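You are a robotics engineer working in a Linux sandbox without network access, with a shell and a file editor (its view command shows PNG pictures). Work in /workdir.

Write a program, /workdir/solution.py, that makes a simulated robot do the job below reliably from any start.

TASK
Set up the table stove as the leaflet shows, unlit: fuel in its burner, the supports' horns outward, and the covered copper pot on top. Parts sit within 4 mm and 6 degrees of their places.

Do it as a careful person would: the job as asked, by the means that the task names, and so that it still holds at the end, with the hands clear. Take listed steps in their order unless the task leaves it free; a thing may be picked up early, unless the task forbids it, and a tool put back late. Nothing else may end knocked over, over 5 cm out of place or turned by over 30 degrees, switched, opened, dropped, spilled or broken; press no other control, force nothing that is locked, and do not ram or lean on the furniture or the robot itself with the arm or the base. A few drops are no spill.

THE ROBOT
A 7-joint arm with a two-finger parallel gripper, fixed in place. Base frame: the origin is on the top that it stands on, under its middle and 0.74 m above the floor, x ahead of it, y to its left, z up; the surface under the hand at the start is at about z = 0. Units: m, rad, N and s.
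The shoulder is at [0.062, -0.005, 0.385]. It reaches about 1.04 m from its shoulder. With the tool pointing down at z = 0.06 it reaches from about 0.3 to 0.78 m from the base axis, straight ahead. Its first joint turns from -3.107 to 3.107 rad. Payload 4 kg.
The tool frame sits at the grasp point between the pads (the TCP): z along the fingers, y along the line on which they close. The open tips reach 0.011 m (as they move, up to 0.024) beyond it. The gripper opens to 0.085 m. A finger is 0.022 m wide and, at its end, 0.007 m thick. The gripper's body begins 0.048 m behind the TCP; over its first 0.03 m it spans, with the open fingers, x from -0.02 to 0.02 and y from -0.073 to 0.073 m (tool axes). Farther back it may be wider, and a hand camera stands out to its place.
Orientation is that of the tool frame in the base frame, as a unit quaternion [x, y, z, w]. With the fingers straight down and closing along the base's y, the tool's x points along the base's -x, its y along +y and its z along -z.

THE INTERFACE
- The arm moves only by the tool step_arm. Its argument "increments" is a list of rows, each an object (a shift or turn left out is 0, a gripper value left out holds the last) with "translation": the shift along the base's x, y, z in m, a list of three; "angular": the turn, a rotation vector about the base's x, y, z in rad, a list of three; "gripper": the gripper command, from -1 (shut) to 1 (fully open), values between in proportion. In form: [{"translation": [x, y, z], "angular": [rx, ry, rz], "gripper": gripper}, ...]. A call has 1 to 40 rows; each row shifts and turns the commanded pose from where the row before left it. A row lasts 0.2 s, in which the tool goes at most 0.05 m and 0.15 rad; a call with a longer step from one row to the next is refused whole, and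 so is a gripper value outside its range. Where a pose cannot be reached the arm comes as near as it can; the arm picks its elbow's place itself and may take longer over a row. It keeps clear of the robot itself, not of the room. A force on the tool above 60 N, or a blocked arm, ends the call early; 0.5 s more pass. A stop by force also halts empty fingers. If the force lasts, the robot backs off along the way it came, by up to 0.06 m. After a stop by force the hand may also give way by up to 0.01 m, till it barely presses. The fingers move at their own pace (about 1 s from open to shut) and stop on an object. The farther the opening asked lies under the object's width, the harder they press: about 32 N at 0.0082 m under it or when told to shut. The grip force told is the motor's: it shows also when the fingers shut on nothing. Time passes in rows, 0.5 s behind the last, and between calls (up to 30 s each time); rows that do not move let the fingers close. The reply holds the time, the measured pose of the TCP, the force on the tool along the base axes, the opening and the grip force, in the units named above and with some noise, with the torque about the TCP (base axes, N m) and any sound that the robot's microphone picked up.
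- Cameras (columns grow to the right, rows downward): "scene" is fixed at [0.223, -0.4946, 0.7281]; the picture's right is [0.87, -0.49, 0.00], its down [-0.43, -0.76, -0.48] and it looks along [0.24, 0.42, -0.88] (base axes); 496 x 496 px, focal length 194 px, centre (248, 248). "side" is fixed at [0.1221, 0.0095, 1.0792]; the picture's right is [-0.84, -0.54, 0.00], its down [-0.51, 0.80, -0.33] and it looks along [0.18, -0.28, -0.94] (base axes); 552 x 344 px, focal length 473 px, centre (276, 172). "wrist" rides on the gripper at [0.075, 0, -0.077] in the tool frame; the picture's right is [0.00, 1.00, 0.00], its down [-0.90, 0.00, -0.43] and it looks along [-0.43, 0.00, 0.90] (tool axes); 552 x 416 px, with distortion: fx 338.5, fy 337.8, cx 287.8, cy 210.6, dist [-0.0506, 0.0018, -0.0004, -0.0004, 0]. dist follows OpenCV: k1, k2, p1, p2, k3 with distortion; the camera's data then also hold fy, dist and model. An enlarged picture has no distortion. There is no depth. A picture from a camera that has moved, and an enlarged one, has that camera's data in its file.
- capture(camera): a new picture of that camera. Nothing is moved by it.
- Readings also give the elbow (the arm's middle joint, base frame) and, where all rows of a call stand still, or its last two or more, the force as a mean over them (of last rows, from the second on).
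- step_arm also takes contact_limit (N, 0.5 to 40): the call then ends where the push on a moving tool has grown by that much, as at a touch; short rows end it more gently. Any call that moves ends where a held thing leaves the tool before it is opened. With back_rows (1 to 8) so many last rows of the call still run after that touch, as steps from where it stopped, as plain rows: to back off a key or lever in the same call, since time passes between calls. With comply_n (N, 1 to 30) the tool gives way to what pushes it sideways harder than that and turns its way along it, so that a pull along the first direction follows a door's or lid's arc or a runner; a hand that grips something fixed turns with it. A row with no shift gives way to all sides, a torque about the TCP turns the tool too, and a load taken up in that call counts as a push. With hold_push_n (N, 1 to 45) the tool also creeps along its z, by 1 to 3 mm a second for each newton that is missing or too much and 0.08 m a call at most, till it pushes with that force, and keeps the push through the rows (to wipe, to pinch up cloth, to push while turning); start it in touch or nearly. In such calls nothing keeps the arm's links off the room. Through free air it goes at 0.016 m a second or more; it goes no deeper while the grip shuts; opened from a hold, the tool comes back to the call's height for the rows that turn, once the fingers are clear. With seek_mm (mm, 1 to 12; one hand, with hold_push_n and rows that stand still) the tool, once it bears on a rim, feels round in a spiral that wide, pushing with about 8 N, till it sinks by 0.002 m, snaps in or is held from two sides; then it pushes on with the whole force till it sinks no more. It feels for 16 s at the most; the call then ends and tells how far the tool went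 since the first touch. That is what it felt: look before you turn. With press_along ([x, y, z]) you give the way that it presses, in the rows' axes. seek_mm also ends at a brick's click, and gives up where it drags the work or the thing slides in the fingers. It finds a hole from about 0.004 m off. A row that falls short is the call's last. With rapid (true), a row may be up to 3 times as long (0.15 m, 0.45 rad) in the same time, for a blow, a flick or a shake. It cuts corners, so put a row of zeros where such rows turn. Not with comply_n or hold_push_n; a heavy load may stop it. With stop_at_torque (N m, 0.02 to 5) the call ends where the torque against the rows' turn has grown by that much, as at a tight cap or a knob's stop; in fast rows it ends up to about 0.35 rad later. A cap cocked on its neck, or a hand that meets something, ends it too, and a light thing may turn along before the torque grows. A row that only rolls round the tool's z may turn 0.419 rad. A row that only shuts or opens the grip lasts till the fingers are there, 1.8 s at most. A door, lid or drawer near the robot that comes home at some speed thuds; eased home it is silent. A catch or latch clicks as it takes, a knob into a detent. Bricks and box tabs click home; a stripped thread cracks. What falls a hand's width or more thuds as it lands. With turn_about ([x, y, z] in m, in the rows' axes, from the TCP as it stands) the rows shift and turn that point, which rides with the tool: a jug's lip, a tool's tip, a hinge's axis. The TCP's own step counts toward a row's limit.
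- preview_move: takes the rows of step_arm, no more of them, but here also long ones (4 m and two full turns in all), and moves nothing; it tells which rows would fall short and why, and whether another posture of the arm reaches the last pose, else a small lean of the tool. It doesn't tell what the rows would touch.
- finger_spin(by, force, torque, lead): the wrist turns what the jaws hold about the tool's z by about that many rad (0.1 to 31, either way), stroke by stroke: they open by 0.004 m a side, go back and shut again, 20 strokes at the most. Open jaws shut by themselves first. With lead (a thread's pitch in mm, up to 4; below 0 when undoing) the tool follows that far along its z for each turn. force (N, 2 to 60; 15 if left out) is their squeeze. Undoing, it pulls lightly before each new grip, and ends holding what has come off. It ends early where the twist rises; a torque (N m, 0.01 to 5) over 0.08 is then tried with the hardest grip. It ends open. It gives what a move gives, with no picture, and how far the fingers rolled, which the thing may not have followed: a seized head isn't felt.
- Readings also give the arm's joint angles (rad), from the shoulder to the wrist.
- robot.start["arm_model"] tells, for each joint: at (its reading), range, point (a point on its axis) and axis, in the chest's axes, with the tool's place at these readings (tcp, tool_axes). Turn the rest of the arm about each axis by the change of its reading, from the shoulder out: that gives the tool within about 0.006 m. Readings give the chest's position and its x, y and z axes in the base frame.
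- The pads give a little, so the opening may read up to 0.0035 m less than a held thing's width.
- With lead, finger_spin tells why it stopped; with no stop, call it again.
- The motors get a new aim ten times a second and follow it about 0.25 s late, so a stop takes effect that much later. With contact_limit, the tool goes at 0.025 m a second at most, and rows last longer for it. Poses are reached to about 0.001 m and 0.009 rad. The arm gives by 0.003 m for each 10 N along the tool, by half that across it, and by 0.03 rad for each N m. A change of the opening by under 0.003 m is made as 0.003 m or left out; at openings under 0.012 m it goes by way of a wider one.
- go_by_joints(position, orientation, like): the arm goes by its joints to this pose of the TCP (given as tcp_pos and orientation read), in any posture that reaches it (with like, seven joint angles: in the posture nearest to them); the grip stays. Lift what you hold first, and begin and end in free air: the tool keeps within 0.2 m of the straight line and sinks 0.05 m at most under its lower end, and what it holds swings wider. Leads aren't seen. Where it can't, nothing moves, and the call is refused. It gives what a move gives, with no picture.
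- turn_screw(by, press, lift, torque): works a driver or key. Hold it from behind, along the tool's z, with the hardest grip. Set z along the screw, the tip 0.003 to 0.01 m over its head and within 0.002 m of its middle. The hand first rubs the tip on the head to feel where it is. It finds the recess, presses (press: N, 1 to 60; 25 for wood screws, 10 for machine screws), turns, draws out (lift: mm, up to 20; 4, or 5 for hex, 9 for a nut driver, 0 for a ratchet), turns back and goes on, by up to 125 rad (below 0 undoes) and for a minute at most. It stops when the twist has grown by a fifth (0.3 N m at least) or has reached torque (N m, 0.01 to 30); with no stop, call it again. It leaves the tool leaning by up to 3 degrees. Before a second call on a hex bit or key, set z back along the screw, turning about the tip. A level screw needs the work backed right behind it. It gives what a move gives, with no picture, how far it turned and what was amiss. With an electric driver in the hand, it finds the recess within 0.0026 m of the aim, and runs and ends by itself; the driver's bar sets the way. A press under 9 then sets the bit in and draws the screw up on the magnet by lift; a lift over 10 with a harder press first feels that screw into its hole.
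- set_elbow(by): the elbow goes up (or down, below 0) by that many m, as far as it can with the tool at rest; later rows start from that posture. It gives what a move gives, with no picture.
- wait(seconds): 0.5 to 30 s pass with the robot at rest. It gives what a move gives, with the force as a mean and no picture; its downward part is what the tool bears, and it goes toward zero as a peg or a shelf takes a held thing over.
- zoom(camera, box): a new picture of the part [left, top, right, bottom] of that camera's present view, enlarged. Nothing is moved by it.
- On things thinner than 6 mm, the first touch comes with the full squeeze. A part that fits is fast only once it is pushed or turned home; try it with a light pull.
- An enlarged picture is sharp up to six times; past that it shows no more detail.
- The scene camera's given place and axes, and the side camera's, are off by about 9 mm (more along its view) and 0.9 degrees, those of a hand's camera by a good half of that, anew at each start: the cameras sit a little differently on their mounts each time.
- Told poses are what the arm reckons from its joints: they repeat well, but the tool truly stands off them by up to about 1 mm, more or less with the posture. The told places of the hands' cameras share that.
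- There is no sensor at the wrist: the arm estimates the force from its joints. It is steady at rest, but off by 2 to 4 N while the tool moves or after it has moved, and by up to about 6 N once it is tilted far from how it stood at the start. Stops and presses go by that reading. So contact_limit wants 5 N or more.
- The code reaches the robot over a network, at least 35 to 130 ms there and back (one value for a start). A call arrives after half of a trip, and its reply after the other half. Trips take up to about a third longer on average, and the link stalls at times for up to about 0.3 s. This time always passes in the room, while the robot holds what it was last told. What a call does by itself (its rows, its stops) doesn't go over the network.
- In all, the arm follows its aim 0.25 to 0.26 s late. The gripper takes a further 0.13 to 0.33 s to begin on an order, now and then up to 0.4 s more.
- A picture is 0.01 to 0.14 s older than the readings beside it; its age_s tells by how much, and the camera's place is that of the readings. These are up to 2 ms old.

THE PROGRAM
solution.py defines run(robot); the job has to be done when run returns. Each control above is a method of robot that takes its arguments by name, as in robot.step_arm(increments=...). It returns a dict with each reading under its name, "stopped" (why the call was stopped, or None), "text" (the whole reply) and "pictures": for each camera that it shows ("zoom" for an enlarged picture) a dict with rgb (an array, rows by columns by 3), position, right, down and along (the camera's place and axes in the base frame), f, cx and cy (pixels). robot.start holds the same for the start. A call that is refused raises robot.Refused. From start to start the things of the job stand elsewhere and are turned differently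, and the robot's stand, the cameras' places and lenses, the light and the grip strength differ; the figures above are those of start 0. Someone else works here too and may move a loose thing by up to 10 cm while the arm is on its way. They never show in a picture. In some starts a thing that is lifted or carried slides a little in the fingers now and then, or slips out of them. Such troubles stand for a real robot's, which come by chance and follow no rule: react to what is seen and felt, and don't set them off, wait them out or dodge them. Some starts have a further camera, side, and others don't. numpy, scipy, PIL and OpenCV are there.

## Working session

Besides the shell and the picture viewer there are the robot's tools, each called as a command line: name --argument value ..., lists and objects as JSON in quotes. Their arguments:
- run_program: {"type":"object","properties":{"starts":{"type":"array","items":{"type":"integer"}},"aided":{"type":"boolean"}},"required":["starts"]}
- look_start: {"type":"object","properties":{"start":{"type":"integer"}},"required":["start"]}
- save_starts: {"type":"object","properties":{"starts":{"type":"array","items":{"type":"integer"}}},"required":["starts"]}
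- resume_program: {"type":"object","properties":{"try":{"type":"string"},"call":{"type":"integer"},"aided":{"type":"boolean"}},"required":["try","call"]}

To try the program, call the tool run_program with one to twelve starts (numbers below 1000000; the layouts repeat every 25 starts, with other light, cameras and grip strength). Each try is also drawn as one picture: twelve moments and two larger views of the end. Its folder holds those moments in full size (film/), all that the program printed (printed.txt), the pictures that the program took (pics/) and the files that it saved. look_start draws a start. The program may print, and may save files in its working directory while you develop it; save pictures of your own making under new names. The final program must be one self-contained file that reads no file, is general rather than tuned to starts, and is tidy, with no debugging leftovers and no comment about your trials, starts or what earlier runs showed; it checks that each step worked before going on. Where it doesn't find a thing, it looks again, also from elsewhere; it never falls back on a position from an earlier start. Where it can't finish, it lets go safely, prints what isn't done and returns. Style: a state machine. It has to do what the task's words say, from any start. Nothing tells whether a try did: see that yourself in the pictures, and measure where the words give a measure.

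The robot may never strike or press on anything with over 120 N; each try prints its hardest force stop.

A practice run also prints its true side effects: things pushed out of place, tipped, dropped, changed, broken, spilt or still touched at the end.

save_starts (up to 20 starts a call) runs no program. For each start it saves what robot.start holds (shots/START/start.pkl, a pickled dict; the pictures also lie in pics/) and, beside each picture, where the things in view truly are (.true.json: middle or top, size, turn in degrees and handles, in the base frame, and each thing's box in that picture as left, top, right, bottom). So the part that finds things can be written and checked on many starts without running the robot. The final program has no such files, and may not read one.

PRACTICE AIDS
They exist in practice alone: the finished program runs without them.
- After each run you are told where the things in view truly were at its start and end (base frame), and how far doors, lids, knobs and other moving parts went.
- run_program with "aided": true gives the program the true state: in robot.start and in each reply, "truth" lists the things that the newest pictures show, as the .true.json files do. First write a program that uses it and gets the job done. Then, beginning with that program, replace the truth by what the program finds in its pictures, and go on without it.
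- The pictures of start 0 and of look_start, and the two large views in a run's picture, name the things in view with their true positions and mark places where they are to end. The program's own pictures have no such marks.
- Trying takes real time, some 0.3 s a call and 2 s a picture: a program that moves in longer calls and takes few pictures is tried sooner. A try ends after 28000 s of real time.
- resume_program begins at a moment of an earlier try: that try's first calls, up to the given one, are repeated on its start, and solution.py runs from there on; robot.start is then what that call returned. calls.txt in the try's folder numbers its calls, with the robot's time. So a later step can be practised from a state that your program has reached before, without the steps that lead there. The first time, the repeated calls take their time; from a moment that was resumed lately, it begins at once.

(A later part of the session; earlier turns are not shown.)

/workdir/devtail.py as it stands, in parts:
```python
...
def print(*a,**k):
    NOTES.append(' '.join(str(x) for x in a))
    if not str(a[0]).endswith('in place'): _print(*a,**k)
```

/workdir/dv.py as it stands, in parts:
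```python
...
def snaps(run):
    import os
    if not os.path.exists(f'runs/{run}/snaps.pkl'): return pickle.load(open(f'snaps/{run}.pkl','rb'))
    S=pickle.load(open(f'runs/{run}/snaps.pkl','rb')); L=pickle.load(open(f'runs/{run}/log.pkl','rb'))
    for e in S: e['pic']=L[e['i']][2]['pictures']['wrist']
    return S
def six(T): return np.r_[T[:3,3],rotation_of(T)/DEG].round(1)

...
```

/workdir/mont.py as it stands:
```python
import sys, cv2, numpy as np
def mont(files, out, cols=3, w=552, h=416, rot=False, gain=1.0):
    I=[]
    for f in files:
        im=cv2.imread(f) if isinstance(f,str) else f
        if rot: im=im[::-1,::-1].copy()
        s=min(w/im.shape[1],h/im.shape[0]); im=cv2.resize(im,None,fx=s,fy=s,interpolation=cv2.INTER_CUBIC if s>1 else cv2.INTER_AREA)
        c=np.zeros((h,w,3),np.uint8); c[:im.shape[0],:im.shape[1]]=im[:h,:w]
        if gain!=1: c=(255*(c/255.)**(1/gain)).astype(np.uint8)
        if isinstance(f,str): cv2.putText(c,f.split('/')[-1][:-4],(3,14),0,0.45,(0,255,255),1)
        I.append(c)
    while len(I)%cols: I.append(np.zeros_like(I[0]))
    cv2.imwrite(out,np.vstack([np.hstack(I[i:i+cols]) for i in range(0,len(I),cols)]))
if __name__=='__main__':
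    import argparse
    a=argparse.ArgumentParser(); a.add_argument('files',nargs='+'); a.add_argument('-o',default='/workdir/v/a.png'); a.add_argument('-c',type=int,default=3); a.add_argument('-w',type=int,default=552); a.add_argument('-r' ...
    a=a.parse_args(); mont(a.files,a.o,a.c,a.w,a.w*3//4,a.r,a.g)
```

run_program --starts '[300,301,304,315,317,319,303,307,309,313,320,321]'

```text
start 300: the program ran to its end; ended at 691 s after 357 calls; force stops 0; side effects: none; picture: runs/019_start300/film.png
truly, at the start (base frame, m): stove base middle [0.262, -0.324, 0.021], turned 180.0 degrees; fuel cup middle [0.425, -0.298, 0.012], turned -129.0 degrees; fuel block middle [0.36, -0.076, 0.014], turned 29.0 degrees; flame spreader middle [0.432, -0.4, 0.026], turned -178.0 degrees; pot support middle [0.086, -0.239, 0.05], turned -92.0 degrees; pot support middle [0.044, -0.238, 0.05], turned -92.0 degrees; pot support middle [0.002, -0.236, 0.05], turned -92.0 degrees; pot support middle [-0.04, -0.234, 0.05], turned -92.0 degrees; trivet ring middle [0.53, -0.152, 0.007], turned 161.0 degrees; copper pot middle [0.021, -0.362, 0.028], turned -178.0 degrees; wooden pot lid middle [0.595, -0.418, 0.017], turned 5.0 degrees
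truly, at the end (base frame, m): stove base middle [0.262, -0.324, 0.021], turned 180.0 degrees; fuel cup middle [0.261, -0.325, 0.046], turned -130.0 degrees; fuel block middle [0.263, -0.324, 0.057], turned -61.0 degrees; flame spreader middle [0.262, -0.325, 0.06], turned -178.0 degrees; pot support middle [0.196, -0.324, 0.062], turned 180.0 degrees; pot support middle [0.263, -0.258, 0.062], turned 90.0 degrees; pot support middle [0.262, -0.39, 0.062], turned -90.0 degrees; pot support middle [0.327, -0.324, 0.062], turned 1.0 degrees; trivet ring middle [0.262, -0.325, 0.103], turned 145.0 degrees; copper pot middle [0.262, -0.327, 0.129], turned -179.0 degrees; wooden pot lid middle [0.262, -0.326, 0.167], turned 52.0 degrees; leaflet middle [0.27, -0.563, 0.133], turned 179.0 degrees; support holder middle [0.023, -0.236, 0.011], turned 178.0 degrees
camera [-1.3, 0.3, -7.2, 0.1, -0.3, 0.0] found 7
#96 go_by_joints stopped: the held thing left the tool; the commanded pose is now the measured one 0.0
place: the pot support has slipped
#105 not found ['0.30 49 -237 49 up -0.01 -0.01 1.00']
#114 not found ['0.13 56 -406 3 up -0.00 -1.00 0.00']
#125 REFUSED go_by_joints it found no way there; nothing moved [ 0.41  0.71 -0.    2.35  0.12  0.84 -1.56]
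#126 REFUSED go_by_joints it found no way there; nothing moved [ 0.19  0.73 -0.3   2.35  0.3   0.88 -1.82]
#127 REFUSED go_by_joints it found no way there; nothing moved [ 0.63  0.73  0.3   2.35 -0.08  0.83 -1.3 ]
#128 REFUSED go_by_joints it found no way there; nothing moved [-0.05  0.82 -0.64  2.35  0.49  0.98 -2.11]
#129 REFUSED go_by_joints it found no way there; nothing moved [ 0.87  0.82  0.64  2.35 -0.31  0.88 -0.97]
find: the arm finds no way there
#145 found ['0.63 -3 -248 24 up 0.01 1.00 0.01']
regrasp: the pot support has to be taken anew
#175 go_by_joints stopped: the held thing left the tool; the commanded pose is now the measured one 0.0
place: the pot support has slipped
#185 found ['0.89 418 -316 3 up 0.00 1.00 0.00']
The stove is set up.
calls 358 t 691.2 wall 922

start 301: the program ran to its end; ended at 364 s after 259 calls; force stops 0; side effects: none; picture: runs/019_start301/film.png
truly, at the start (base frame, m): stove base middle [0.36, -0.348, 0.021], turned 0.0 degrees; fuel cup middle [0.205, -0.122, 0.012], turned -94.0 degrees; fuel block middle [0.318, -0.094, 0.014], turned 125.0 degrees; flame spreader middle [0.512, -0.417, 0.026], turned -180.0 degrees; pot support middle [0.188, -0.225, 0.05], turned -81.0 degrees; pot support middle [0.146, -0.231, 0.05], turned -81.0 degrees; pot support middle [0.105, -0.237, 0.05], turned -81.0 degrees; pot support middle [0.063, -0.244, 0.05], turned -81.0 degrees; trivet ring middle [0.65, -0.216, 0.007], turned 176.0 degrees; copper pot middle [0.145, -0.365, 0.028], turned 180.0 degrees; wooden pot lid middle [0.726, -0.508, 0.017], turned -146.0 degrees; leaflet middle [0.337, -0.567, 0.133], turned 180.0 degrees
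truly, at the end (base frame, m): stove base middle [0.36, -0.348, 0.021], turned 0.0 degrees; fuel cup middle [0.36, -0.348, 0.046], turned -169.0 degrees; fuel block middle [0.36, -0.349, 0.057], turned 48.0 degrees; flame spreader middle [0.36, -0.349, 0.06], turned 150.0 degrees; pot support middle [0.361, -0.282, 0.062], turned 90.0 degrees; pot support middle [0.359, -0.415, 0.062], turned -90.0 degrees; pot support middle [0.294, -0.348, 0.062], turned 179.0 degrees; pot support middle [0.427, -0.349, 0.062], turned 0.0 degrees; trivet ring middle [0.36, -0.349, 0.103], turned 176.0 degrees; copper pot middle [0.36, -0.349, 0.129], turned -179.0 degrees; wooden pot lid middle [0.36, -0.348, 0.167], turned -117.0 degrees; leaflet middle [0.337, -0.567, 0.133], turned 180.0 degrees; support holder middle [0.125, -0.233, 0.011], turned -171.0 degrees
camera [4.2, -1.6, -3.5, -0.2, -0.1, 0.1] found 7
The stove is set up.
calls 260 t 363.6 wall 506

start 304: the program ran to its end; ended at 430 s after 272 calls; force stops 0; side effects: none; picture: runs/019_start304/film.png
truly, at the start (base frame, m): stove base middle [0.375, 0.339, 0.021], turned 13.0 degrees; fuel cup middle [0.22, 0.104, 0.012], turned -173.0 degrees; fuel block middle [-0.012, 0.438, 0.014], turned 159.0 degrees; flame spreader middle [0.374, 0.081, 0.026], turned -60.0 degrees; pot support middle [0.652, 0.223, 0.05], turned 89.0 degrees; pot support middle [0.694, 0.222, 0.05], turned 89.0 degrees; pot support middle [0.736, 0.222, 0.05], turned 89.0 degrees; pot support middle [0.778, 0.221, 0.05], turned 89.0 degrees; trivet ring middle [0.146, 0.267, 0.007], turned 13.0 degrees; copper pot middle [0.691, 0.363, 0.028], turned -9.0 degrees; wooden pot lid middle [0.159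, 0.457, 0.017], turned 92.0 degrees
truly, at the end (base frame, m): stove base middle [0.375, 0.339, 0.021], turned 13.0 degrees; fuel cup middle [0.375, 0.339, 0.046], turned 124.0 degrees; fuel block middle [0.375, 0.339, 0.057], turned 171.0 degrees; flame spreader middle [0.375, 0.339, 0.06], turned -49.0 degrees; pot support middle [0.36, 0.402, 0.062], turned 104.0 degrees; pot support middle [0.31, 0.323, 0.062], turned -166.0 degrees; pot support middle [0.439, 0.354, 0.062], turned 13.0 degrees; pot support middle [0.389, 0.274, 0.062], turned -77.0 degrees; trivet ring middle [0.374, 0.34, 0.103], turned -66.0 degrees; copper pot middle [0.375, 0.339, 0.129], turned 13.0 degrees; wooden pot lid middle [0.376, 0.34, 0.167], turned 60.0 degrees; leaflet middle [0.46, 0.574, 0.133], turned 0.0 degrees
camera [-7.2, 1.9, 7.7, -0.1, -0.2, 0.4] found 7
#73 step_arm stopped: stopped in row 4: the held thing left the tool; the commanded pose is now the measured one 0.0588
pick: stopped in row 4: the held thing left the tool; the commanded pose is now the measured one
#81 found ['0.88 375 80 26 up 0.00 0.00 1.00']
The stove is set up.
calls 273 t 430.2 wall 594

start 315: the program ran to its end; ended at 357 s after 251 calls; force stops 0; side effects: none; picture: runs/019_start315/film.png
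truly, at the start (base frame, m): stove base middle [0.051, -0.503, 0.021], turned 134.0 degrees; fuel cup middle [0.202, -0.408, 0.012], turned 138.0 degrees; fuel block middle [0.232, -0.516, 0.014], turned -47.0 degrees; flame spreader middle [0.139, -0.637, 0.026], turned 149.0 degrees; pot support middle [0.048, -0.295, 0.05], turned -140.0 degrees; pot support middle [0.021, -0.263, 0.05], turned -140.0 degrees; pot support middle [-0.006, -0.23, 0.05], turned -140.0 degrees; pot support middle [-0.032, -0.198, 0.05], turned -140.0 degrees; trivet ring middle [0.367, -0.626, 0.007], turned 150.0 degrees; copper pot middle [-0.12, -0.339, 0.028], turned 151.0 degrees; wooden pot lid middle [0.22, -0.794, 0.017], turned 150.0 degrees
truly, at the end (base frame, m): stove base middle [0.051, -0.503, 0.021], turned 134.0 degrees; fuel cup middle [0.051, -0.503, 0.046], turned 122.0 degrees; fuel block middle [0.051, -0.503, 0.057], turned -78.0 degrees; flame spreader middle [0.052, -0.503, 0.06], turned 119.0 degrees; pot support middle [0.099, -0.456, 0.062], turned 44.0 degrees; pot support middle [0.004, -0.549, 0.062], turned -136.0 degrees; pot support middle [0.098, -0.55, 0.062], turned -46.0 degrees; pot support middle [0.005, -0.456, 0.062], turned 134.0 degrees; trivet ring middle [0.052, -0.503, 0.103], turned 166.0 degrees; copper pot middle [0.051, -0.504, 0.129], turned 134.0 degrees; wooden pot lid middle [0.051, -0.504, 0.167], turned 104.0 degrees; leaflet middle [-0.15, -0.648, 0.133], turned 133.0 degrees; support holder middle [0.008, -0.246, 0.011], turned 130.0 degrees
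camera [-0.5, -0.5, -2.6, -0.0, 0.5, -0.1] found 7
The stove is set up.
calls 252 t 356.5 wall 492

start 317: the program ran to its end; ended at 374 s after 255 calls; force stops 0; side effects: none; picture: runs/019_start317/film.png
truly, at the start (base frame, m): stove base middle [0.21, -0.422, 0.021], turned 86.0 degrees; fuel cup middle [0.411, -0.419, 0.012], turned -64.0 degrees; fuel block middle [0.419, -0.498, 0.014], turned -104.0 degrees; flame spreader middle [0.367, -0.271, 0.026], turned 175.0 degrees; pot support middle [0.14, -0.608, 0.05], turned 4.0 degrees; pot support middle [0.143, -0.65, 0.05], turned 4.0 degrees; pot support middle [0.146, -0.692, 0.05], turned 4.0 degrees; pot support middle [0.149, -0.734, 0.05], turned 4.0 degrees; trivet ring middle [0.19, -0.214, 0.007], turned -107.0 degrees; copper pot middle [0.334, -0.714, 0.028], turned 106.0 degrees; wooden pot lid middle [0.386, -0.09, 0.017], turned -93.0 degrees; support holder middle [0.144, -0.671, 0.011], turned -86.0 degrees
truly, at the end (base frame, m): stove base middle [0.21, -0.422, 0.021], turned 86.0 degrees; fuel cup middle [0.209, -0.422, 0.046], turned -99.0 degrees; fuel block middle [0.21, -0.422, 0.057], turned -154.0 degrees; flame spreader middle [0.21, -0.423, 0.06], turned -175.0 degrees; pot support middle [0.275, -0.427, 0.062], turned -4.0 degrees; pot support middle [0.205, -0.487, 0.062], turned -94.0 degrees; pot support middle [0.214, -0.356, 0.062], turned 87.0 degrees; pot support middle [0.144, -0.417, 0.062], turned 176.0 degrees; trivet ring middle [0.21, -0.423, 0.103], turned -37.0 degrees; copper pot middle [0.211, -0.423, 0.129], turned 85.0 degrees; wooden pot lid middle [0.21, -0.423, 0.167], turned -82.0 degrees; support holder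 middle [0.143, -0.671, 0.011], turned -86.0 degrees; leaflet middle [0.557, -0.485, 0.133], turned -90.0 degrees
camera [-7.8, 5.0, -4.3, 0.4, 0.1, 0.4] found 7
The stove is set up.
calls 256 t 373.8 wall 513

start 319: the program ran to its end; ended at 340 s after 246 calls; force stops 0; side effects: none; picture: runs/019_start319/film.png
truly, at the start (base frame, m): stove base middle [0.305, -0.42, 0.021], turned -90.0 degrees; fuel cup middle [0.053, -0.475, 0.012], turned -88.0 degrees; fuel block middle [0.147, -0.353, 0.014], turned -26.0 degrees; flame spreader middle [0.397, -0.257, 0.026], turned -79.0 degrees; pot support middle [0.203, -0.635, 0.05], turned -8.0 degrees; pot support middle [0.198, -0.677, 0.05], turned -8.0 degrees; pot support middle [0.192, -0.718, 0.05], turned -8.0 degrees; pot support middle [0.186, -0.76, 0.05], turned -8.0 degrees; trivet ring middle [0.19, -0.203, 0.007], turned -128.0 degrees; copper pot middle [0.339, -0.685, 0.028], turned 96.0 degrees; wooden pot lid middle [0.44, -0.058, 0.017], turned 87.0 degrees; support holder middle [0.194, -0.697, 0.011], turned -98.0 degrees
truly, at the end (base frame, m): stove base middle [0.305, -0.42, 0.021], turned -90.0 degrees; fuel cup middle [0.306, -0.421, 0.046], turned -82.0 degrees; fuel block middle [0.305, -0.42, 0.057], turned -26.0 degrees; flame spreader middle [0.306, -0.42, 0.06], turned -79.0 degrees; pot support middle [0.371, -0.42, 0.062], turned 0.0 degrees; pot support middle [0.306, -0.486, 0.062], turned -90.0 degrees; pot support middle [0.306, -0.353, 0.062], turned 90.0 degrees; pot support middle [0.239, -0.42, 0.062], turned -180.0 degrees; trivet ring middle [0.306, -0.421, 0.103], turned -161.0 degrees; copper pot middle [0.307, -0.421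, 0.129], turned 90.0 degrees; wooden pot lid middle [0.305, -0.421, 0.167], turned 86.0 degrees; leaflet middle [0.567, -0.442, 0.133], turned -91.0 degrees; support holder middle [0.194, -0.697, 0.011], turned -98.0 degrees
camera [4.2, -2.2, -2.9, 0.3, -0.0, 0.1] found 7
The stove is set up.
calls 247 t 340.0 wall 505

start 303: the program ran to its end; ended at 344 s after 249 calls; force stops 0; side effects: none; picture: runs/019_start303/film.png
truly, at the start (base frame, m): stove base middle [0.316, -0.442, 0.021], turned -77.0 degrees; fuel cup middle [0.133, -0.423, 0.012], turned -123.0 degrees; fuel block middle [0.068, -0.328, 0.014], turned 112.0 degrees; flame spreader middle [0.393, -0.272, 0.026], turned -102.0 degrees; pot support middle [0.076, -0.544, 0.05], turned 31.0 degrees; pot support middle [0.098, -0.58, 0.05], turned 31.0 degrees; pot support middle [0.119, -0.616, 0.05], turned 31.0 degrees; pot support middle [0.141, -0.652, 0.05], turned 31.0 degrees; trivet ring middle [0.256, -0.163, 0.007], turned -87.0 degrees; copper pot middle [0.364, -0.732, 0.028], turned 101.0 degrees; wooden pot lid middle [0.544, -0.07, 0.017], turned -54.0 degrees; support holder middle [0.108, -0.598, 0.011], turned -59.0 degrees
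truly, at the end (base frame, m): stove base middle [0.316, -0.442, 0.021], turned -77.0 degrees; fuel cup middle [0.316, -0.443, 0.046], turned -126.0 degrees; flame spreader middle [0.315, -0.442, 0.06], turned -120.0 degrees; pot support middle [0.302, -0.378, 0.062], turned 103.0 degrees; pot support middle [0.379, -0.428, 0.062], turned 13.0 degrees; pot support middle [0.331, -0.506, 0.062], turned -77.0 degrees; pot support middle [0.251, -0.457, 0.062], turned -168.0 degrees; trivet ring middle [0.316, -0.443, 0.103], turned 180.0 degrees; copper pot middle [0.315, -0.442, 0.129], turned 103.0 degrees; wooden pot lid middle [0.315, -0.442, 0.167], turned -56.0 degrees; leaflet middle [0.574, -0.46, 0.133], turned -90.0 degrees; support holder middle [0.108, -0.598, 0.011], turned -59.0 degrees
camera [-0.1, 9.5, 5.6, 0.0, -0.1, 0.1] found 7
The stove is set up.
calls 250 t 344.0 wall 486

start 307: the program ran to its end; ended at 410 s after 271 calls; force stops 0; side effects: none; picture: runs/019_start307/film.png
truly, at the start (base frame, m): stove base middle [0.453, 0.121, 0.021], turned -95.0 degrees; fuel cup middle [0.237, 0.126, 0.012], turned 143.0 degrees; fuel block middle [0.403, 0.274, 0.014], turned 61.0 degrees; flame spreader middle [0.312, 0.487, 0.026], turned 7.0 degrees; pot support middle [0.603, 0.08, 0.05], turned 105.0 degrees; pot support middle [0.644, 0.09, 0.05], turned 105.0 degrees; pot support middle [0.684, 0.101, 0.05], turned 105.0 degrees; pot support middle [0.725, 0.112, 0.05], turned 105.0 degrees; trivet ring middle [0.217, 0.273, 0.007], turned -2.0 degrees; copper pot middle [0.697, 0.312, 0.028], turned 6.0 degrees; wooden pot lid middle [0.145, 0.548, 0.017], turned -166.0 degrees
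truly, at the end (base frame, m): stove base middle [0.453, 0.121, 0.021], turned -95.0 degrees; fuel cup middle [0.453, 0.121, 0.046], turned -160.0 degrees; fuel block middle [0.454, 0.121, 0.057], turned 56.0 degrees; flame spreader middle [0.453, 0.121, 0.06], turned -43.0 degrees; pot support middle [0.459, 0.186, 0.062], turned 85.0 degrees; pot support middle [0.519, 0.115, 0.062], turned -4.0 degrees; pot support middle [0.387, 0.127, 0.062], turned 176.0 degrees; pot support middle [0.447, 0.055, 0.062], turned -95.0 degrees; trivet ring middle [0.454, 0.121, 0.103], turned -51.0 degrees; copper pot middle [0.454, 0.121, 0.129], turned -5.0 degrees; wooden pot lid middle [0.453, 0.121, 0.167], turned -156.0 degrees; support holder middle [0.664, 0.095, 0.011], turned 15.0 degrees
camera [2.5, -0.2, -2.0, 0.4, 0.0, -0.4] found 7
pick: the fuel cup is not between the fingers
pick: the fuel cup is not where it was
#41 found ['0.85 180 118 12 up 0.00 0.00 1.00']
The stove is set up.
calls 272 t 410.2 wall 551

start 309: the program ran to its end; ended at 438 s after 274 calls; force stops 0; side effects: none; picture: runs/019_start309/film.png
truly, at the start (base frame, m): stove base middle [0.301, -0.144, 0.021], turned 176.0 degrees; fuel cup middle [0.245, 0.048, 0.012], turned -151.0 degrees; fuel block middle [0.375, 0.008, 0.014], turned 72.0 degrees; flame spreader middle [0.354, 0.102, 0.026], turned -92.0 degrees; pot support middle [0.122, -0.241, 0.05], turned -32.0 degrees; pot support middle [0.1, -0.277, 0.05], turned -32.0 degrees; pot support middle [0.078, -0.313, 0.05], turned -32.0 degrees; pot support middle [0.055, -0.348, 0.05], turned -32.0 degrees; trivet ring middle [0.226, 0.201, 0.007], turned -86.0 degrees; copper pot middle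 [0.344, -0.478, 0.028], turned -117.0 degrees; wooden pot lid middle [0.513, 0.212, 0.017], turned 140.0 degrees; leaflet middle [0.574, -0.16, 0.133], turned -90.0 degrees
truly, at the end (base frame, m): stove base middle [0.301, -0.144, 0.021], turned 176.0 degrees; fuel cup middle [0.301, -0.145, 0.046], turned -139.0 degrees; fuel block middle [0.301, -0.144, 0.057], turned 37.0 degrees; flame spreader middle [0.301, -0.144, 0.06], turned -126.0 degrees; pot support middle [0.366, -0.149, 0.062], turned -3.0 degrees; pot support middle [0.305, -0.079, 0.062], turned 86.0 degrees; pot support middle [0.297, -0.21, 0.062], turned -94.0 degrees; pot support middle [0.235, -0.14, 0.062], turned 176.0 degrees; trivet ring middle [0.302, -0.145, 0.103], turned -133.0 degrees; copper pot middle [0.302, -0.144, 0.129], turned -95.0 degrees; wooden pot lid middle [0.302, -0.146, 0.167], turned 106.0 degrees; leaflet middle [0.574, -0.16, 0.133], turned -90.0 degrees; support holder middle [0.088, -0.294, 0.011], turned -122.0 degrees
camera [-0.7, 4.3, -2.6, 0.1, -0.3, 0.1] found 6
pick: the fuel block is not between the fingers
#199 not found ['-0.11 533 3 7 up 0.00 0.00 1.00']
#206 found ['0.83 225 200 7 up 0.00 0.00 1.00']
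The stove is set up.
calls 275 t 438.4 wall 595

start 313: the program ran to its end; ended at 417 s after 257 calls; force stops 0; side effects: none; picture: runs/019_start313/film.png
truly, at the start (base frame, m): stove base middle [0.414, 0.291, 0.021], turned 4.0 degrees; fuel cup middle [0.411, 0.036, 0.012], turned -105.0 degrees; fuel block middle [0.145, 0.389, 0.014], turned -104.0 degrees; flame spreader middle [0.253, 0.39, 0.026], turned 10.0 degrees; pot support middle [0.541, 0.103, 0.05], turned 79.0 degrees; pot support middle [0.582, 0.095, 0.05], turned 79.0 degrees; pot support middle [0.623, 0.087, 0.05], turned 79.0 degrees; pot support middle [0.664, 0.078, 0.05], turned 79.0 degrees; trivet ring middle [0.103, 0.26, 0.007], turned 3.0 degrees; copper pot middle [0.709, 0.269, 0.028], turned -16.0 degrees; wooden pot lid middle [0.08, 0.534, 0.017], turned -63.0 degrees; leaflet middle [0.46, 0.567, 0.133], turned 0.0 degrees
truly, at the end (base frame, m): stove base middle [0.414, 0.291, 0.021], turned 4.0 degrees; fuel cup middle [0.415, 0.292, 0.046], turned -40.0 degrees; fuel block middle [0.414, 0.292, 0.057], turned -99.0 degrees; flame spreader middle [0.415, 0.292, 0.06], turned -31.0 degrees; pot support middle [0.409, 0.358, 0.062], turned 95.0 degrees; pot support middle [0.349, 0.286, 0.062], turned -175.0 degrees; pot support middle [0.48, 0.296, 0.062], turned 5.0 degrees; pot support middle [0.42, 0.226, 0.062], turned -86.0 degrees; trivet ring middle [0.414, 0.292, 0.103], turned -133.0 degrees; copper pot middle [0.414, 0.292, 0.129], turned 5.0 degrees; wooden pot lid middle [0.415, 0.291, 0.167], turned -149.0 degrees; leaflet middle [0.46, 0.567, 0.133], turned 0.0 degrees; support holder middle [0.602, 0.09, 0.011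], turned -11.0 degrees
camera [-2.3, -0.5, -2.4, 0.0, -0.3, 0.0] found 7
#187 REFUSED go_by_joints it found no way there; nothing moved [ 1.58  0.46  0.44  2.18 -0.19  0.7  -2.6 ]
place: the trivet ring has shifted in the fingers
place: the trivet ring has shifted in the fingers
place: the trivet ring has shifted in the fingers
The stove is set up.
calls 258 t 417.4 wall 560

start 320: the program ran to its end; ended at 386 s after 251 calls; force stops 0; side effects: none; picture: runs/019_start320/film.png
truly, at the start (base frame, m): stove base middle [0.45, 0.311, 0.021], turned -172.0 degrees; fuel cup middle [0.296, 0.195, 0.012], turned -96.0 degrees; fuel block middle [0.424, 0.142, 0.014], turned 0.0 degrees; flame spreader middle [0.26, 0.31, 0.026], turned 72.0 degrees; pot support middle [0.494, 0.141, 0.05], turned 97.0 degrees; pot support middle [0.535, 0.147, 0.05], turned 97.0 degrees; pot support middle [0.577, 0.152, 0.05], turned 97.0 degrees; pot support middle [0.619, 0.157, 0.05], turned 97.0 degrees; trivet ring middle [0.102, 0.272, 0.007], turned 35.0 degrees; copper pot middle [0.709, 0.359, 0.028], turned -175.0 degrees; wooden pot lid middle [0.096, 0.546, 0.017], turned -145.0 degrees; leaflet middle [0.46, 0.574, 0.133], turned 0.0 degrees
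truly, at the end (base frame, m): stove base middle [0.45, 0.311, 0.021], turned -172.0 degrees; fuel cup middle [0.451, 0.311, 0.046], turned -132.0 degrees; fuel block middle [0.45, 0.311, 0.057], turned 8.0 degrees; flame spreader middle [0.45, 0.311, 0.06], turned 35.0 degrees; pot support middle [0.441, 0.377, 0.062], turned 98.0 degrees; pot support middle [0.385, 0.303, 0.062], turned -172.0 degrees; pot support middle [0.516, 0.321, 0.062], turned 8.0 degrees; pot support middle [0.459, 0.246, 0.062], turned -82.0 degrees; trivet ring middle [0.452, 0.312, 0.103], turned 44.0 degrees; copper pot middle [0.452, 0.311, 0.129], turned -177.0 degrees; wooden pot lid middle [0.45, 0.311, 0.167], turned 162.0 degrees; leaflet middle [0.46, 0.574, 0.133], turned 0.0 degrees; support holder middle [0.556, 0.148, 0.011], turned 7.0 degrees
camera [1.1, 0.1, 7.9, 0.3, 0.2, -0.1] found 7
The stove is set up.
calls 252 t 385.8 wall 547

start 321: the program ran to its end; ended at 378 s after 255 calls; force stops 0; side effects: none; picture: runs/019_start321/film.png
truly, at the start (base frame, m): stove base middle [0.309, -0.422, 0.021], turned -93.0 degrees; fuel cup middle [0.085, -0.488, 0.012], turned -141.0 degrees; fuel block middle [0.157, -0.242, 0.014], turned -50.0 degrees; flame spreader middle [0.333, -0.253, 0.026], turned -109.0 degrees; pot support middle [0.142, -0.616, 0.05], turned 15.0 degrees; pot support middle [0.153, -0.657, 0.05], turned 15.0 degrees; pot support middle [0.163, -0.698, 0.05], turned 15.0 degrees; pot support middle [0.174, -0.738, 0.05], turned 15.0 degrees; trivet ring middle [0.302, -0.119, 0.007], turned -91.0 degrees; copper pot middle [0.33, -0.651, 0.028], turned -94.0 degrees; wooden pot lid middle [0.518, -0.08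, 0.017], turned -37.0 degrees; support holder middle [0.157, -0.678, 0.011], turned -75.0 degrees
truly, at the end (base frame, m): stove base middle [0.309, -0.422, 0.021], turned -93.0 degrees; fuel cup middle [0.309, -0.423, 0.046], turned -129.0 degrees; fuel block middle [0.309, -0.422, 0.057], turned 7.0 degrees; flame spreader middle [0.31, -0.423, 0.06], turned -112.0 degrees; pot support middle [0.313, -0.356, 0.062], turned 88.0 degrees; pot support middle [0.375, -0.425, 0.062], turned -3.0 degrees; pot support middle [0.306, -0.488, 0.062], turned -92.0 degrees; pot support middle [0.243, -0.42, 0.062], turned 177.0 degrees; trivet ring middle [0.31, -0.422, 0.103], turned -35.0 degrees; copper pot middle [0.309, -0.422, 0.129], turned -93.0 degrees; wooden pot lid middle [0.31, -0.423, 0.167], turned -130.0 degrees; leaflet middle [0.569, -0.473, 0.133], turned -90.0 degrees; support holder middle [0.157, -0.677, 0.011], turned -75.0 degrees
camera [4.8, -1.0, 3.7, 0.2, 0.0, -0.2] found 7
The stove is set up.
calls 256 t 378.2 wall 526
```

```bash
cd /workdir; ls runs/019_start300; for s in 300 320 313; do echo == $s; grep -n -A14 'trivet ring: in place' runs/019_start$s/notes.txt | cut -c1-130; done; grep -B26 'trivet ring: in place' runs/019_start313/notes.txt | cut -c1-120;  grep -B10 'trivet ring: in place' runs/019_start300/notes.txt | cut -c1-120
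```

```text
calls.txt
film
film.png
log.pkl
notes.txt
pics
printed.txt
snaps.pkl
solution.py
== 300
110:trivet ring: in place
111-#320 hold [-0.1, 0.6, 0.3, -1.6, -0.1, -0.7] q 0.93 w 4.4 kept 0.39 slid 0.93
112-#320 picked copper pot 0.78 [-0.1, -0.2, 0.0, 0.0, -0.0, -0.0]
113-#323 hold [0.0, -0.0, 0.0, -0.0, 0.0, -0.0] q 0.94 w 4.4 kept 0.94 slid 0.94
114-   stove [-0.1, -0.2, 0.1, 0.0, 0.2, 0.1] q 0.78
115-#325 hold [0.0, -0.0, 0.0, -0.0, -0.0, -0.0] q 0.94 w 4.4 kept 0.94 slid 0.94
116-   stove [0.0, 0.3, 0.2, 0.1, 0.1, 0.1] q 0.82
117-#328 at [-0.5, -0.3, 12.7, 0.0, -0.1, -0.0]
118-#329 at [0.1, -0.9, -0.4, 0.0, -0.3, 0.1]
119-#332 check [-0.1, -0.7, 0.3, -0.4, -0.1, 0.7] [0.96 0.69]
120-copper pot: in place
121-#343 hold [-0.2, 0.0, -0.3, -0.1, -0.0, 0.0] q 0.90 w 29.6 kept 0.88 slid 0.90
122-#343 picked wooden pot lid 0.81 [1.1, 0.1, 0.0, 0.0, -0.0, 0.0]
123-#348 hold [-0.3, 0.1, 1.3, -3.5, 0.3, 0.0] q 0.88 w 29.6 kept 0.40 slid 0.88
124-   stove [0.2, -0.5, 0.1, 0.0, 0.0, -0.0] q 0.77
== 320
85:trivet ring: in place
86-#214 hold [-0.1, 0.5, 0.2, -1.5, -0.4, -1.1] q 0.90 w 5.2 kept 0.35 slid 0.90
87-#214 picked copper pot 0.87 [0.1, -0.5, 0.1, 0.0, -0.0, -0.0]
88-#218 hold [-0.0, 0.1, 2.7, -0.3, -1.2, 0.2] q 0.90 w 4.4 kept 0.31 slid 0.90
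89-   stove [0.5, 0.7, 0.1, -0.0, -0.1, -0.1] q 0.81
90-#220 hold [-0.1, -0.0, 0.1, 0.0, 0.0, 0.0] q 0.92 w 4.4 kept 0.92 slid 0.92
91-   stove [0.7, 0.3, 0.4, -0.0, -0.0, -0.1] q 0.78
92-#222 at [-0.0, -0.1, 13.7, -0.1, 0.1, 0.0]
93-#223 at [-0.3, 0.0, -0.6, -0.0, 0.0, 0.1]
94-#226 check [-0.1, -0.0, -0.1, -0.1, 0.1, -3.8] [0.94 0.88]
95-copper pot: in place
96-#237 hold [0.2, 0.1, -0.2, 0.0, -0.0, -0.0] q 0.87 w 30.0 kept 0.82 slid 0.87
97-#237 picked wooden pot lid 0.66 [0.1, -0.5, 0.0, 0.0, 0.0, -0.0]
98-#241 hold [-0.0, -0.1, -0.0, -0.1, -0.0, 0.0] q 0.82 w 30.0 kept 0.78 slid 0.82
99-   stove [0.5, -0.1, -0.1, 0.0, -0.0, -0.1] q 0.59
== 313
93:trivet ring: in place
94-#221 hold [-0.1, -0.9, -0.1, -0.2, -0.0, 0.0] q 0.87 w 4.1 kept 0.85 slid 0.87
95-#221 picked copper pot 0.88 [-0.1, 0.1, 0.0, -0.0, -0.0, 0.1]
96-#225 hold [-0.1, -0.1, -0.1, 0.1, 0.0, -0.1] q 0.87 w 4.1 kept 0.84 slid 0.87
97-   stove [0.7, -0.7, 0.5, 0.1, 0.1, 0.0] q 0.80
98-#227 hold [-0.0, -0.0, -0.1, 0.0, 0.0, -0.0] q 0.87 w 4.1 kept 0.83 slid 0.87
99-   stove [0.6, -0.2, 0.2, 0.1, 0.1, -0.1] q 0.81
100-#229 at [0.3, -0.7, 12.6, 0.1, -0.0, 0.2]
101-#230 at [-0.1, -1.0, -0.3, -0.1, 0.1, 0.3]
102-#233 check [-0.1, -0.1, -0.2, -0.1, 0.0, 0.2] [0.92 0.91]
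103-copper pot: in place
104-#244 hold [0.5, -0.0, -0.1, 0.1, -0.0, -0.0] q 0.88 w 29.5 kept 0.84 slid 0.88
105-#244 picked wooden pot lid 0.74 [0.6, 0.3, 0.0, 0.0, 0.0, -0.0]
106-#248 hold [-0.1, 0.1, -0.1, 0.1, -0.0, -0.0] q 0.85 w 29.5 kept 0.83 slid 0.85
107-   stove [-0.0, -0.5, -0.4, 0.1, 0.1, -0.2] q 0.81
#161 picked pot support 0.86 [-0.1, 0.4, 0.0, 0.0, 0.0, 0.0]
#166 hold [0.0, 0.1, 0.0, -0.1, 0.0, 0.3] q 0.93 w 31.9 kept 0.93 slid 0.93
   stove [0.5, -0.7, 0.1, -0.2, -0.1, -0.0] q 0.91
#168 hold [-0.0, 0.0, 0.0, 0.0, 0.0, 0.1] q 0.86 w 31.9 kept 0.86 slid 0.85
   stove [0.8, -1.1, 0.2, -0.2, -0.1, -0.3] q 0.90
#171 at [-0.4, -0.0, 18.7, -0.1, -0.0, -0.4]
#172 touch [-0.3, 1.4, 2.3]
#172 at [-0.1, 0.0, -0.1, -0.1, -0.1, -0.4]
#175 check [-0.3, 0.1, -0.0, 0.1, 0.1, -0.2] [0.85 0.61]
pot support: in place
#186 hold [-0.0, -0.8, -0.1, -0.7, 0.0, 0.1] q 0.87 w 17.3 kept 0.84 slid 0.87
#186 picked trivet ring 0.82 [-0.1, 0.1, -0.0, -0.0, 0.0, 0.0]
#187 REFUSED go_by_joints it found no way there; nothing moved [ 1.58  0.46  0.44  2.18 -0.19  0.7  -2.6 ]
#192 hold [0.4, 1.4, -4.2, 2.6, -33.3, 1.3] q 0.52 w 17.3 kept 0.28 slid 0.52
place: the trivet ring has shifted in the fingers
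#195 hold [-3.7, -0.4, 4.0, 2.9, 2.3, 2.6] q 0.78 w 17.3 kept 0.50 slid 0.78
place: the trivet ring has shifted in the fingers
#198 hold [-1.1, 0.0, 1.3, 1.3, 3.0, 1.5] q 0.91 w 17.3 kept 0.77 slid 0.91
place: the trivet ring has shifted in the fingers
#201 hold [0.0, 0.0, -0.0, 0.0, -0.0, 0.1] q 0.91 w 17.3 kept 0.91 slid 0.91
   stove [0.4, -0.8, 0.4, 0.0, 0.0, 0.0] q 0.94
#203 hold [0.0, -0.0, -0.0, -0.0, 0.0, 0.0] q 0.89 w 17.3 kept 0.89 slid 0.89
   stove [0.5, -0.8, 0.6, 0.0, 0.0, 0.0] q 0.92
#207 at [-0.1, -0.1, 12.3, 0.4, 0.3, -0.2]
#208 at [-0.4, -0.7, -0.1, 0.2, 0.3, 0.1]
#211 check [0.0, -0.1, 0.1, 0.1, -0.0, -0.0] [0.92 0.75]
trivet ring: in place
#299 hold [-0.1, 0.8, -0.0, 0.1, -0.0, -1.0] q 0.91 w 16.8 kept 0.91 slid 0.91
#299 picked trivet ring 0.89 [-0.2, -0.1, -0.0, 0.0, 0.0, -0.0]
#302 hold [0.0, 0.1, -0.1, -0.1, 0.0, 0.0] q 0.90 w 16.8 kept 0.90 slid 0.90
   stove [-0.3, 0.2, -0.1, -0.1, 0.1, 0.1] q 0.82
#304 hold [0.0, -0.0, -0.1, -0.0, -0.0, 0.0] q 0.90 w 16.8 kept 0.90 slid 0.90
   stove [-0.1, -0.2, -0.0, -0.1, 0.1, -0.0] q 0.82
#306 at [-0.7, -0.1, 14.0, 0.2, 0.3, -0.1]
#307 touch [1.0, 0.8, 1.2]
#307 at [-0.0, -0.9, 0.0, -0.0, -0.1, -0.1]
#310 check [0.0, -0.3, 0.2, -0.1, -0.5, -0.0] [0.93 0.83]
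trivet ring: in place
```

```bash
cd /workdir; cat show.py dv.py; cat t_hand.py | head -40
```

```text
"show.py RUN:i,j .. : the known things (and the held part) drawn on these captures"
from dv import *
import os
if os.path.exists('v/a.png'): os.remove('v/a.png')
I=[]; k=int(os.environ.get('K',1)); crop=os.environ.get('CROP')
for a in sys.argv[1:]:
    run,ii=a.split(':'); S={e['i']:e for e in snaps(run)}
    for i in eval('np.r_['+ii+']'):
        i=min(n for n in S if n>=i); e=S[i]; j=job_of(e); v=snap_view(e)
        T=[t for t in j.things() if t not in j.fixtures]; nxt=S.get(min([n for n in S if n>i] or [i]))
        part=None if j.hold is None else Thing(j.step.shape,e['tool']@(nxt['hold'] if nxt['hold'] is not None else j.hold))
        im=draw(v,[part],T,k=k,crop=int(crop),gamma=1.8) if crop and part else draw(v,T+([part] if part else []),k=k,gamma=1.8)
        im=np.ascontiguousarray(im); cv2.putText(im,run[9:]+' #%d %s'%(i,e['state']),(3,16),0,.6,(0,255,255),2); I.append(im)
mont(I,'v/a.png',3,552,416)
import pickle, time, sys
from prog import *
from mont import mont
np.set_printoptions(precision=2,suppress=True,linewidth=200)
FULL=rack_with(RACK_SLOTS)
SH={s.name:s for s in (BASE,CUP,BLOCK,SPREADER,SUPPORT,RING,POT,LID,RACK,LEAFLET)}
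def tool_of(r):
    T=at(*np.multiply(r['tcp_pos'],1000)); T[:3,:3]=Rotation.from_quat(r['orientation']).as_matrix(); return T
def view_of(e,table=TABLE_GREEN,mount=np.eye(4)): return View(e['pic'],table,mount,tool_of(e['r']),1000*e['r']['width'])
def true_things(truths):
    out={}
    for tr in truths:
        for t in tr or []:
            if t['name'] in SH:
                c=np.multiply(t['centre'],1000); s=SH[t['name']]
                z=t['foot_top_z'][0]*1000
                if s is SUPPORT and abs(z-6.5)<1: z=6.5
                out[(t['name'],round(c[0]/8),round(c[1]/8))]=Thing(s,at(c[0],c[1],z)@turn(z=t['yaw']*DEG+(np.pi/2 if s in (LEAFLET,RACK) else 0)))
    return list(out.values())
def draw(view,things,others=(),k=2,crop=None,gamma=1.5,match=True):
    im=(255*(np.clip(view.rgb[...,::-1],0,255)/255)**(1/gamma)).astype(np.uint8)
    im=cv2.resize(im,None,fx=k,fy=k,interpolation=cv2.INTER_CUBIC)
    E=[view.edge_points(t,[o for o in list(things)+list(others) if o is not t]) for t in things]; P=np.vstack([e[0] for e in E]); N=np.vstack([e[1] for e in E]); a,c=view.match(P,N,2.5); c=c*4; U=view.pixels(P)
    for u,n,a_,c_ in zip(U,N,a,c):
        col=(0,255,0) if c_>2 and abs(a_)<1 else (0,255,255) if c_>2 else (0,0,255)
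        cv2.circle(im,tuple(np.round(((u+0.5)*k-0.5)*16).astype(int)),12,col,-1,cv2.LINE_AA,4)
    if crop is not None and len(U):
        m=((U.min(0)+U.max(0))/2*k).astype(int); h=int(max((U.max(0)-U.min(0)).max()/2*k+crop,20))
        im=im[max(m[1]-h,0):m[1]+h,max(m[0]-h,0):m[0]+h]
    return im
def dataset():
    "start -> (views, true things), with calibrated mounts"
    cal=pickle.load(open('cal.pkl','rb')); D={}
    for s in cal:
        f=f'runs/010_start{s}/log.pkl' if s>2 else 'runs/008_start2/log.pkl'
        L=pickle.load(open(f,'rb')); L=[e for e in L if e['tag'] in('base','survey','cup','block','spreader','ring','lid','pot')]
        V=[]; table=view_of(L[0]).table
        for e in L:
            v=view_of(e,table); v.pose=v.told@cal[s][0]; v.tag=e['tag']; v.mount=cal[s][0]; v.truth=true_things([e['truth']]); V.append(v)
        T=true_things([e['truth'] for e in L])
        for t in T:
            if t.shape is BASE: t.pose=cal[s][1]
        D[s]=V,T
    return D
SH.update({s.name:s for s in (STAND,POST,WALLS)}); SH['wall']=WALLS
def thing_of(t):
    s=SH[t[0]]
    for n,p in t[2]: s=s.plus(SH[n],p)
    return Thing(s,t[1])
def snap_view(e): return View(e['pic'],e['table'],e['tool'],e['camera'],e['width'])
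def snaps(run):
    import os
    if not os.path.exists(f'runs/{run}/snaps.pkl'): return pickle.load(open(f'snaps/{run}.pkl','rb'))
    S=pickle.load(open(f'runs/{run}/snaps.pkl','rb')); L=pickle.load(open(f'runs/{run}/log.pkl','rb'))
    for e in S: e['pic']=L[e['i']][2]['pictures']['wrist']
    return S
def six(T): return np.r_[T[:3,3],rotation_of(T)/DEG].round(1)

class FakeArm: pass
def job_of(e):
    j=Job.__new__(Job); T=[thing_of(t) for t in e['things']]
    j.fixtures=[t for t in T if t.shape.name in('robot stand','post','walls','leaflet')]; j.leaflet=next(t for t in T if t.shape is LEAFLET); j.barred=[]; j.stand=j.fixtures[0]
    j.stove=next(t for t in T if t.shape.name=='stove base'); j.rack=next((t for t in T if t.shape.name=='support holder'),None)
    j.loose={t.shape:t for t in T if t not in j.fixtures+[j.stove,j.rack]}
    placed=next(t for t in e['things'] if t[0]=='stove base')[2]
    j.steps=list(STEPS[len(placed):]); j.full_slots=[s for s in RACK_SLOTS if any(np.allclose(s,f) for f in e['full'])]
    j.taken_seats=[s for s in STOVE_SLOTS if any(n=='pot support' and length((p-s)[:3,3])<10 for n,p in placed)]
    j.hold=e['hold']; j.part=None if j.hold is None else Thing(j.step.shape,e['tool']@j.hold)
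    j.arm=FakeArm(); j.arm.pose,j.arm.joints,j.arm.width=e['tool'],e['joints'],e['width']
    j.camera,j.table,j.last_seen,j.setbacks,j.misses,j.centre=e['camera'],e['table'],e['last'],0,0,np.eye(4)
    j.bare_spots=e.get('bare',[])
    if e.get('sw')==BY_FACES.width: j.steps[0]=BY_FACES
    return j
from dv import *
import glob,json,os
def truth(layout,name):
    for f in sorted(glob.glob(f'shots/{layout}/pics/*.true.json')):
        T=json.load(open(f)); T=T if isinstance(T,list) else T.get('things',T)
        for t in T:
            if t['name']==name: return np.multiply(t['centre'],1000),t['yaw']
    return None,None
RUNS=sorted({os.path.basename(d) for d in glob.glob('runs/01[6-9]*')+glob.glob('runs/02*')})
if __name__=='__main__':
  for run in RUNS:
    try: S=snaps(run)
    except Exception as e: continue
    c,yaw=truth(int(run.split('start')[1])%25,'copper pot'); H=[heading(t[1])/DEG for e in S for t in e['things'] if t[0]=='copper pot' and c is not None and length(t[1][:2,3]-c[:2])<8]
    if H: print(run,np.round((np.array([H[0],H[len(H)//2],H[-1]])-yaw+90)%180-90),end=' | ')
```

```bash
cd /workdir; python3 - <<'E'
from dv import *
for run in ('019_start320','019_start300'):
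  for e in snaps(run):
    t=[t for t in e['things'] if t[0]=='copper pot']
    if t and e['step'] in('copper pot',) or e['state']=='measure' and t: print(e['i'],e['state'],six(t[0][1]))
    elif e['step']=='copper pot': print(e['i'],e['state'],'held',six(e['part']))
E
python3 show.py 019_start320:207,211,214,218,220,226
```

```text
208 pick [ 707.4  359.4    0.    -0.    -0.  -175.1]
211 pick [ 707.   358.8    0.    -0.    -0.  -174.1]
214 pick held [ 706.5  358.5   34.7   -0.5    0.2 -174.1]
218 place held [ 449.7  310.7  138.5   -0.3   -0.  -171.9]
220 place held [ 450.7  311.4  122.7    0.2    0.2 -171.9]
226 check held [ 450.5  311.1  101.    -0.    -0.  -171.9]
314 pick [  20.1 -362.4    0.     0.     0.     1. ]
317 pick [  20.  -361.4    0.     0.     0.     1. ]
320 pick held [  19.4 -362.    34.9   -0.1   -0.1    1. ]
323 place held [ 261.  -325.2  138.3   -0.2    0.1   -0.1]
325 place held [ 261.8 -325.6  122.3    0.    -0.2   -0.2]
332 check held [ 261.5 -324.9  101.     0.     0.    -0.2]
```

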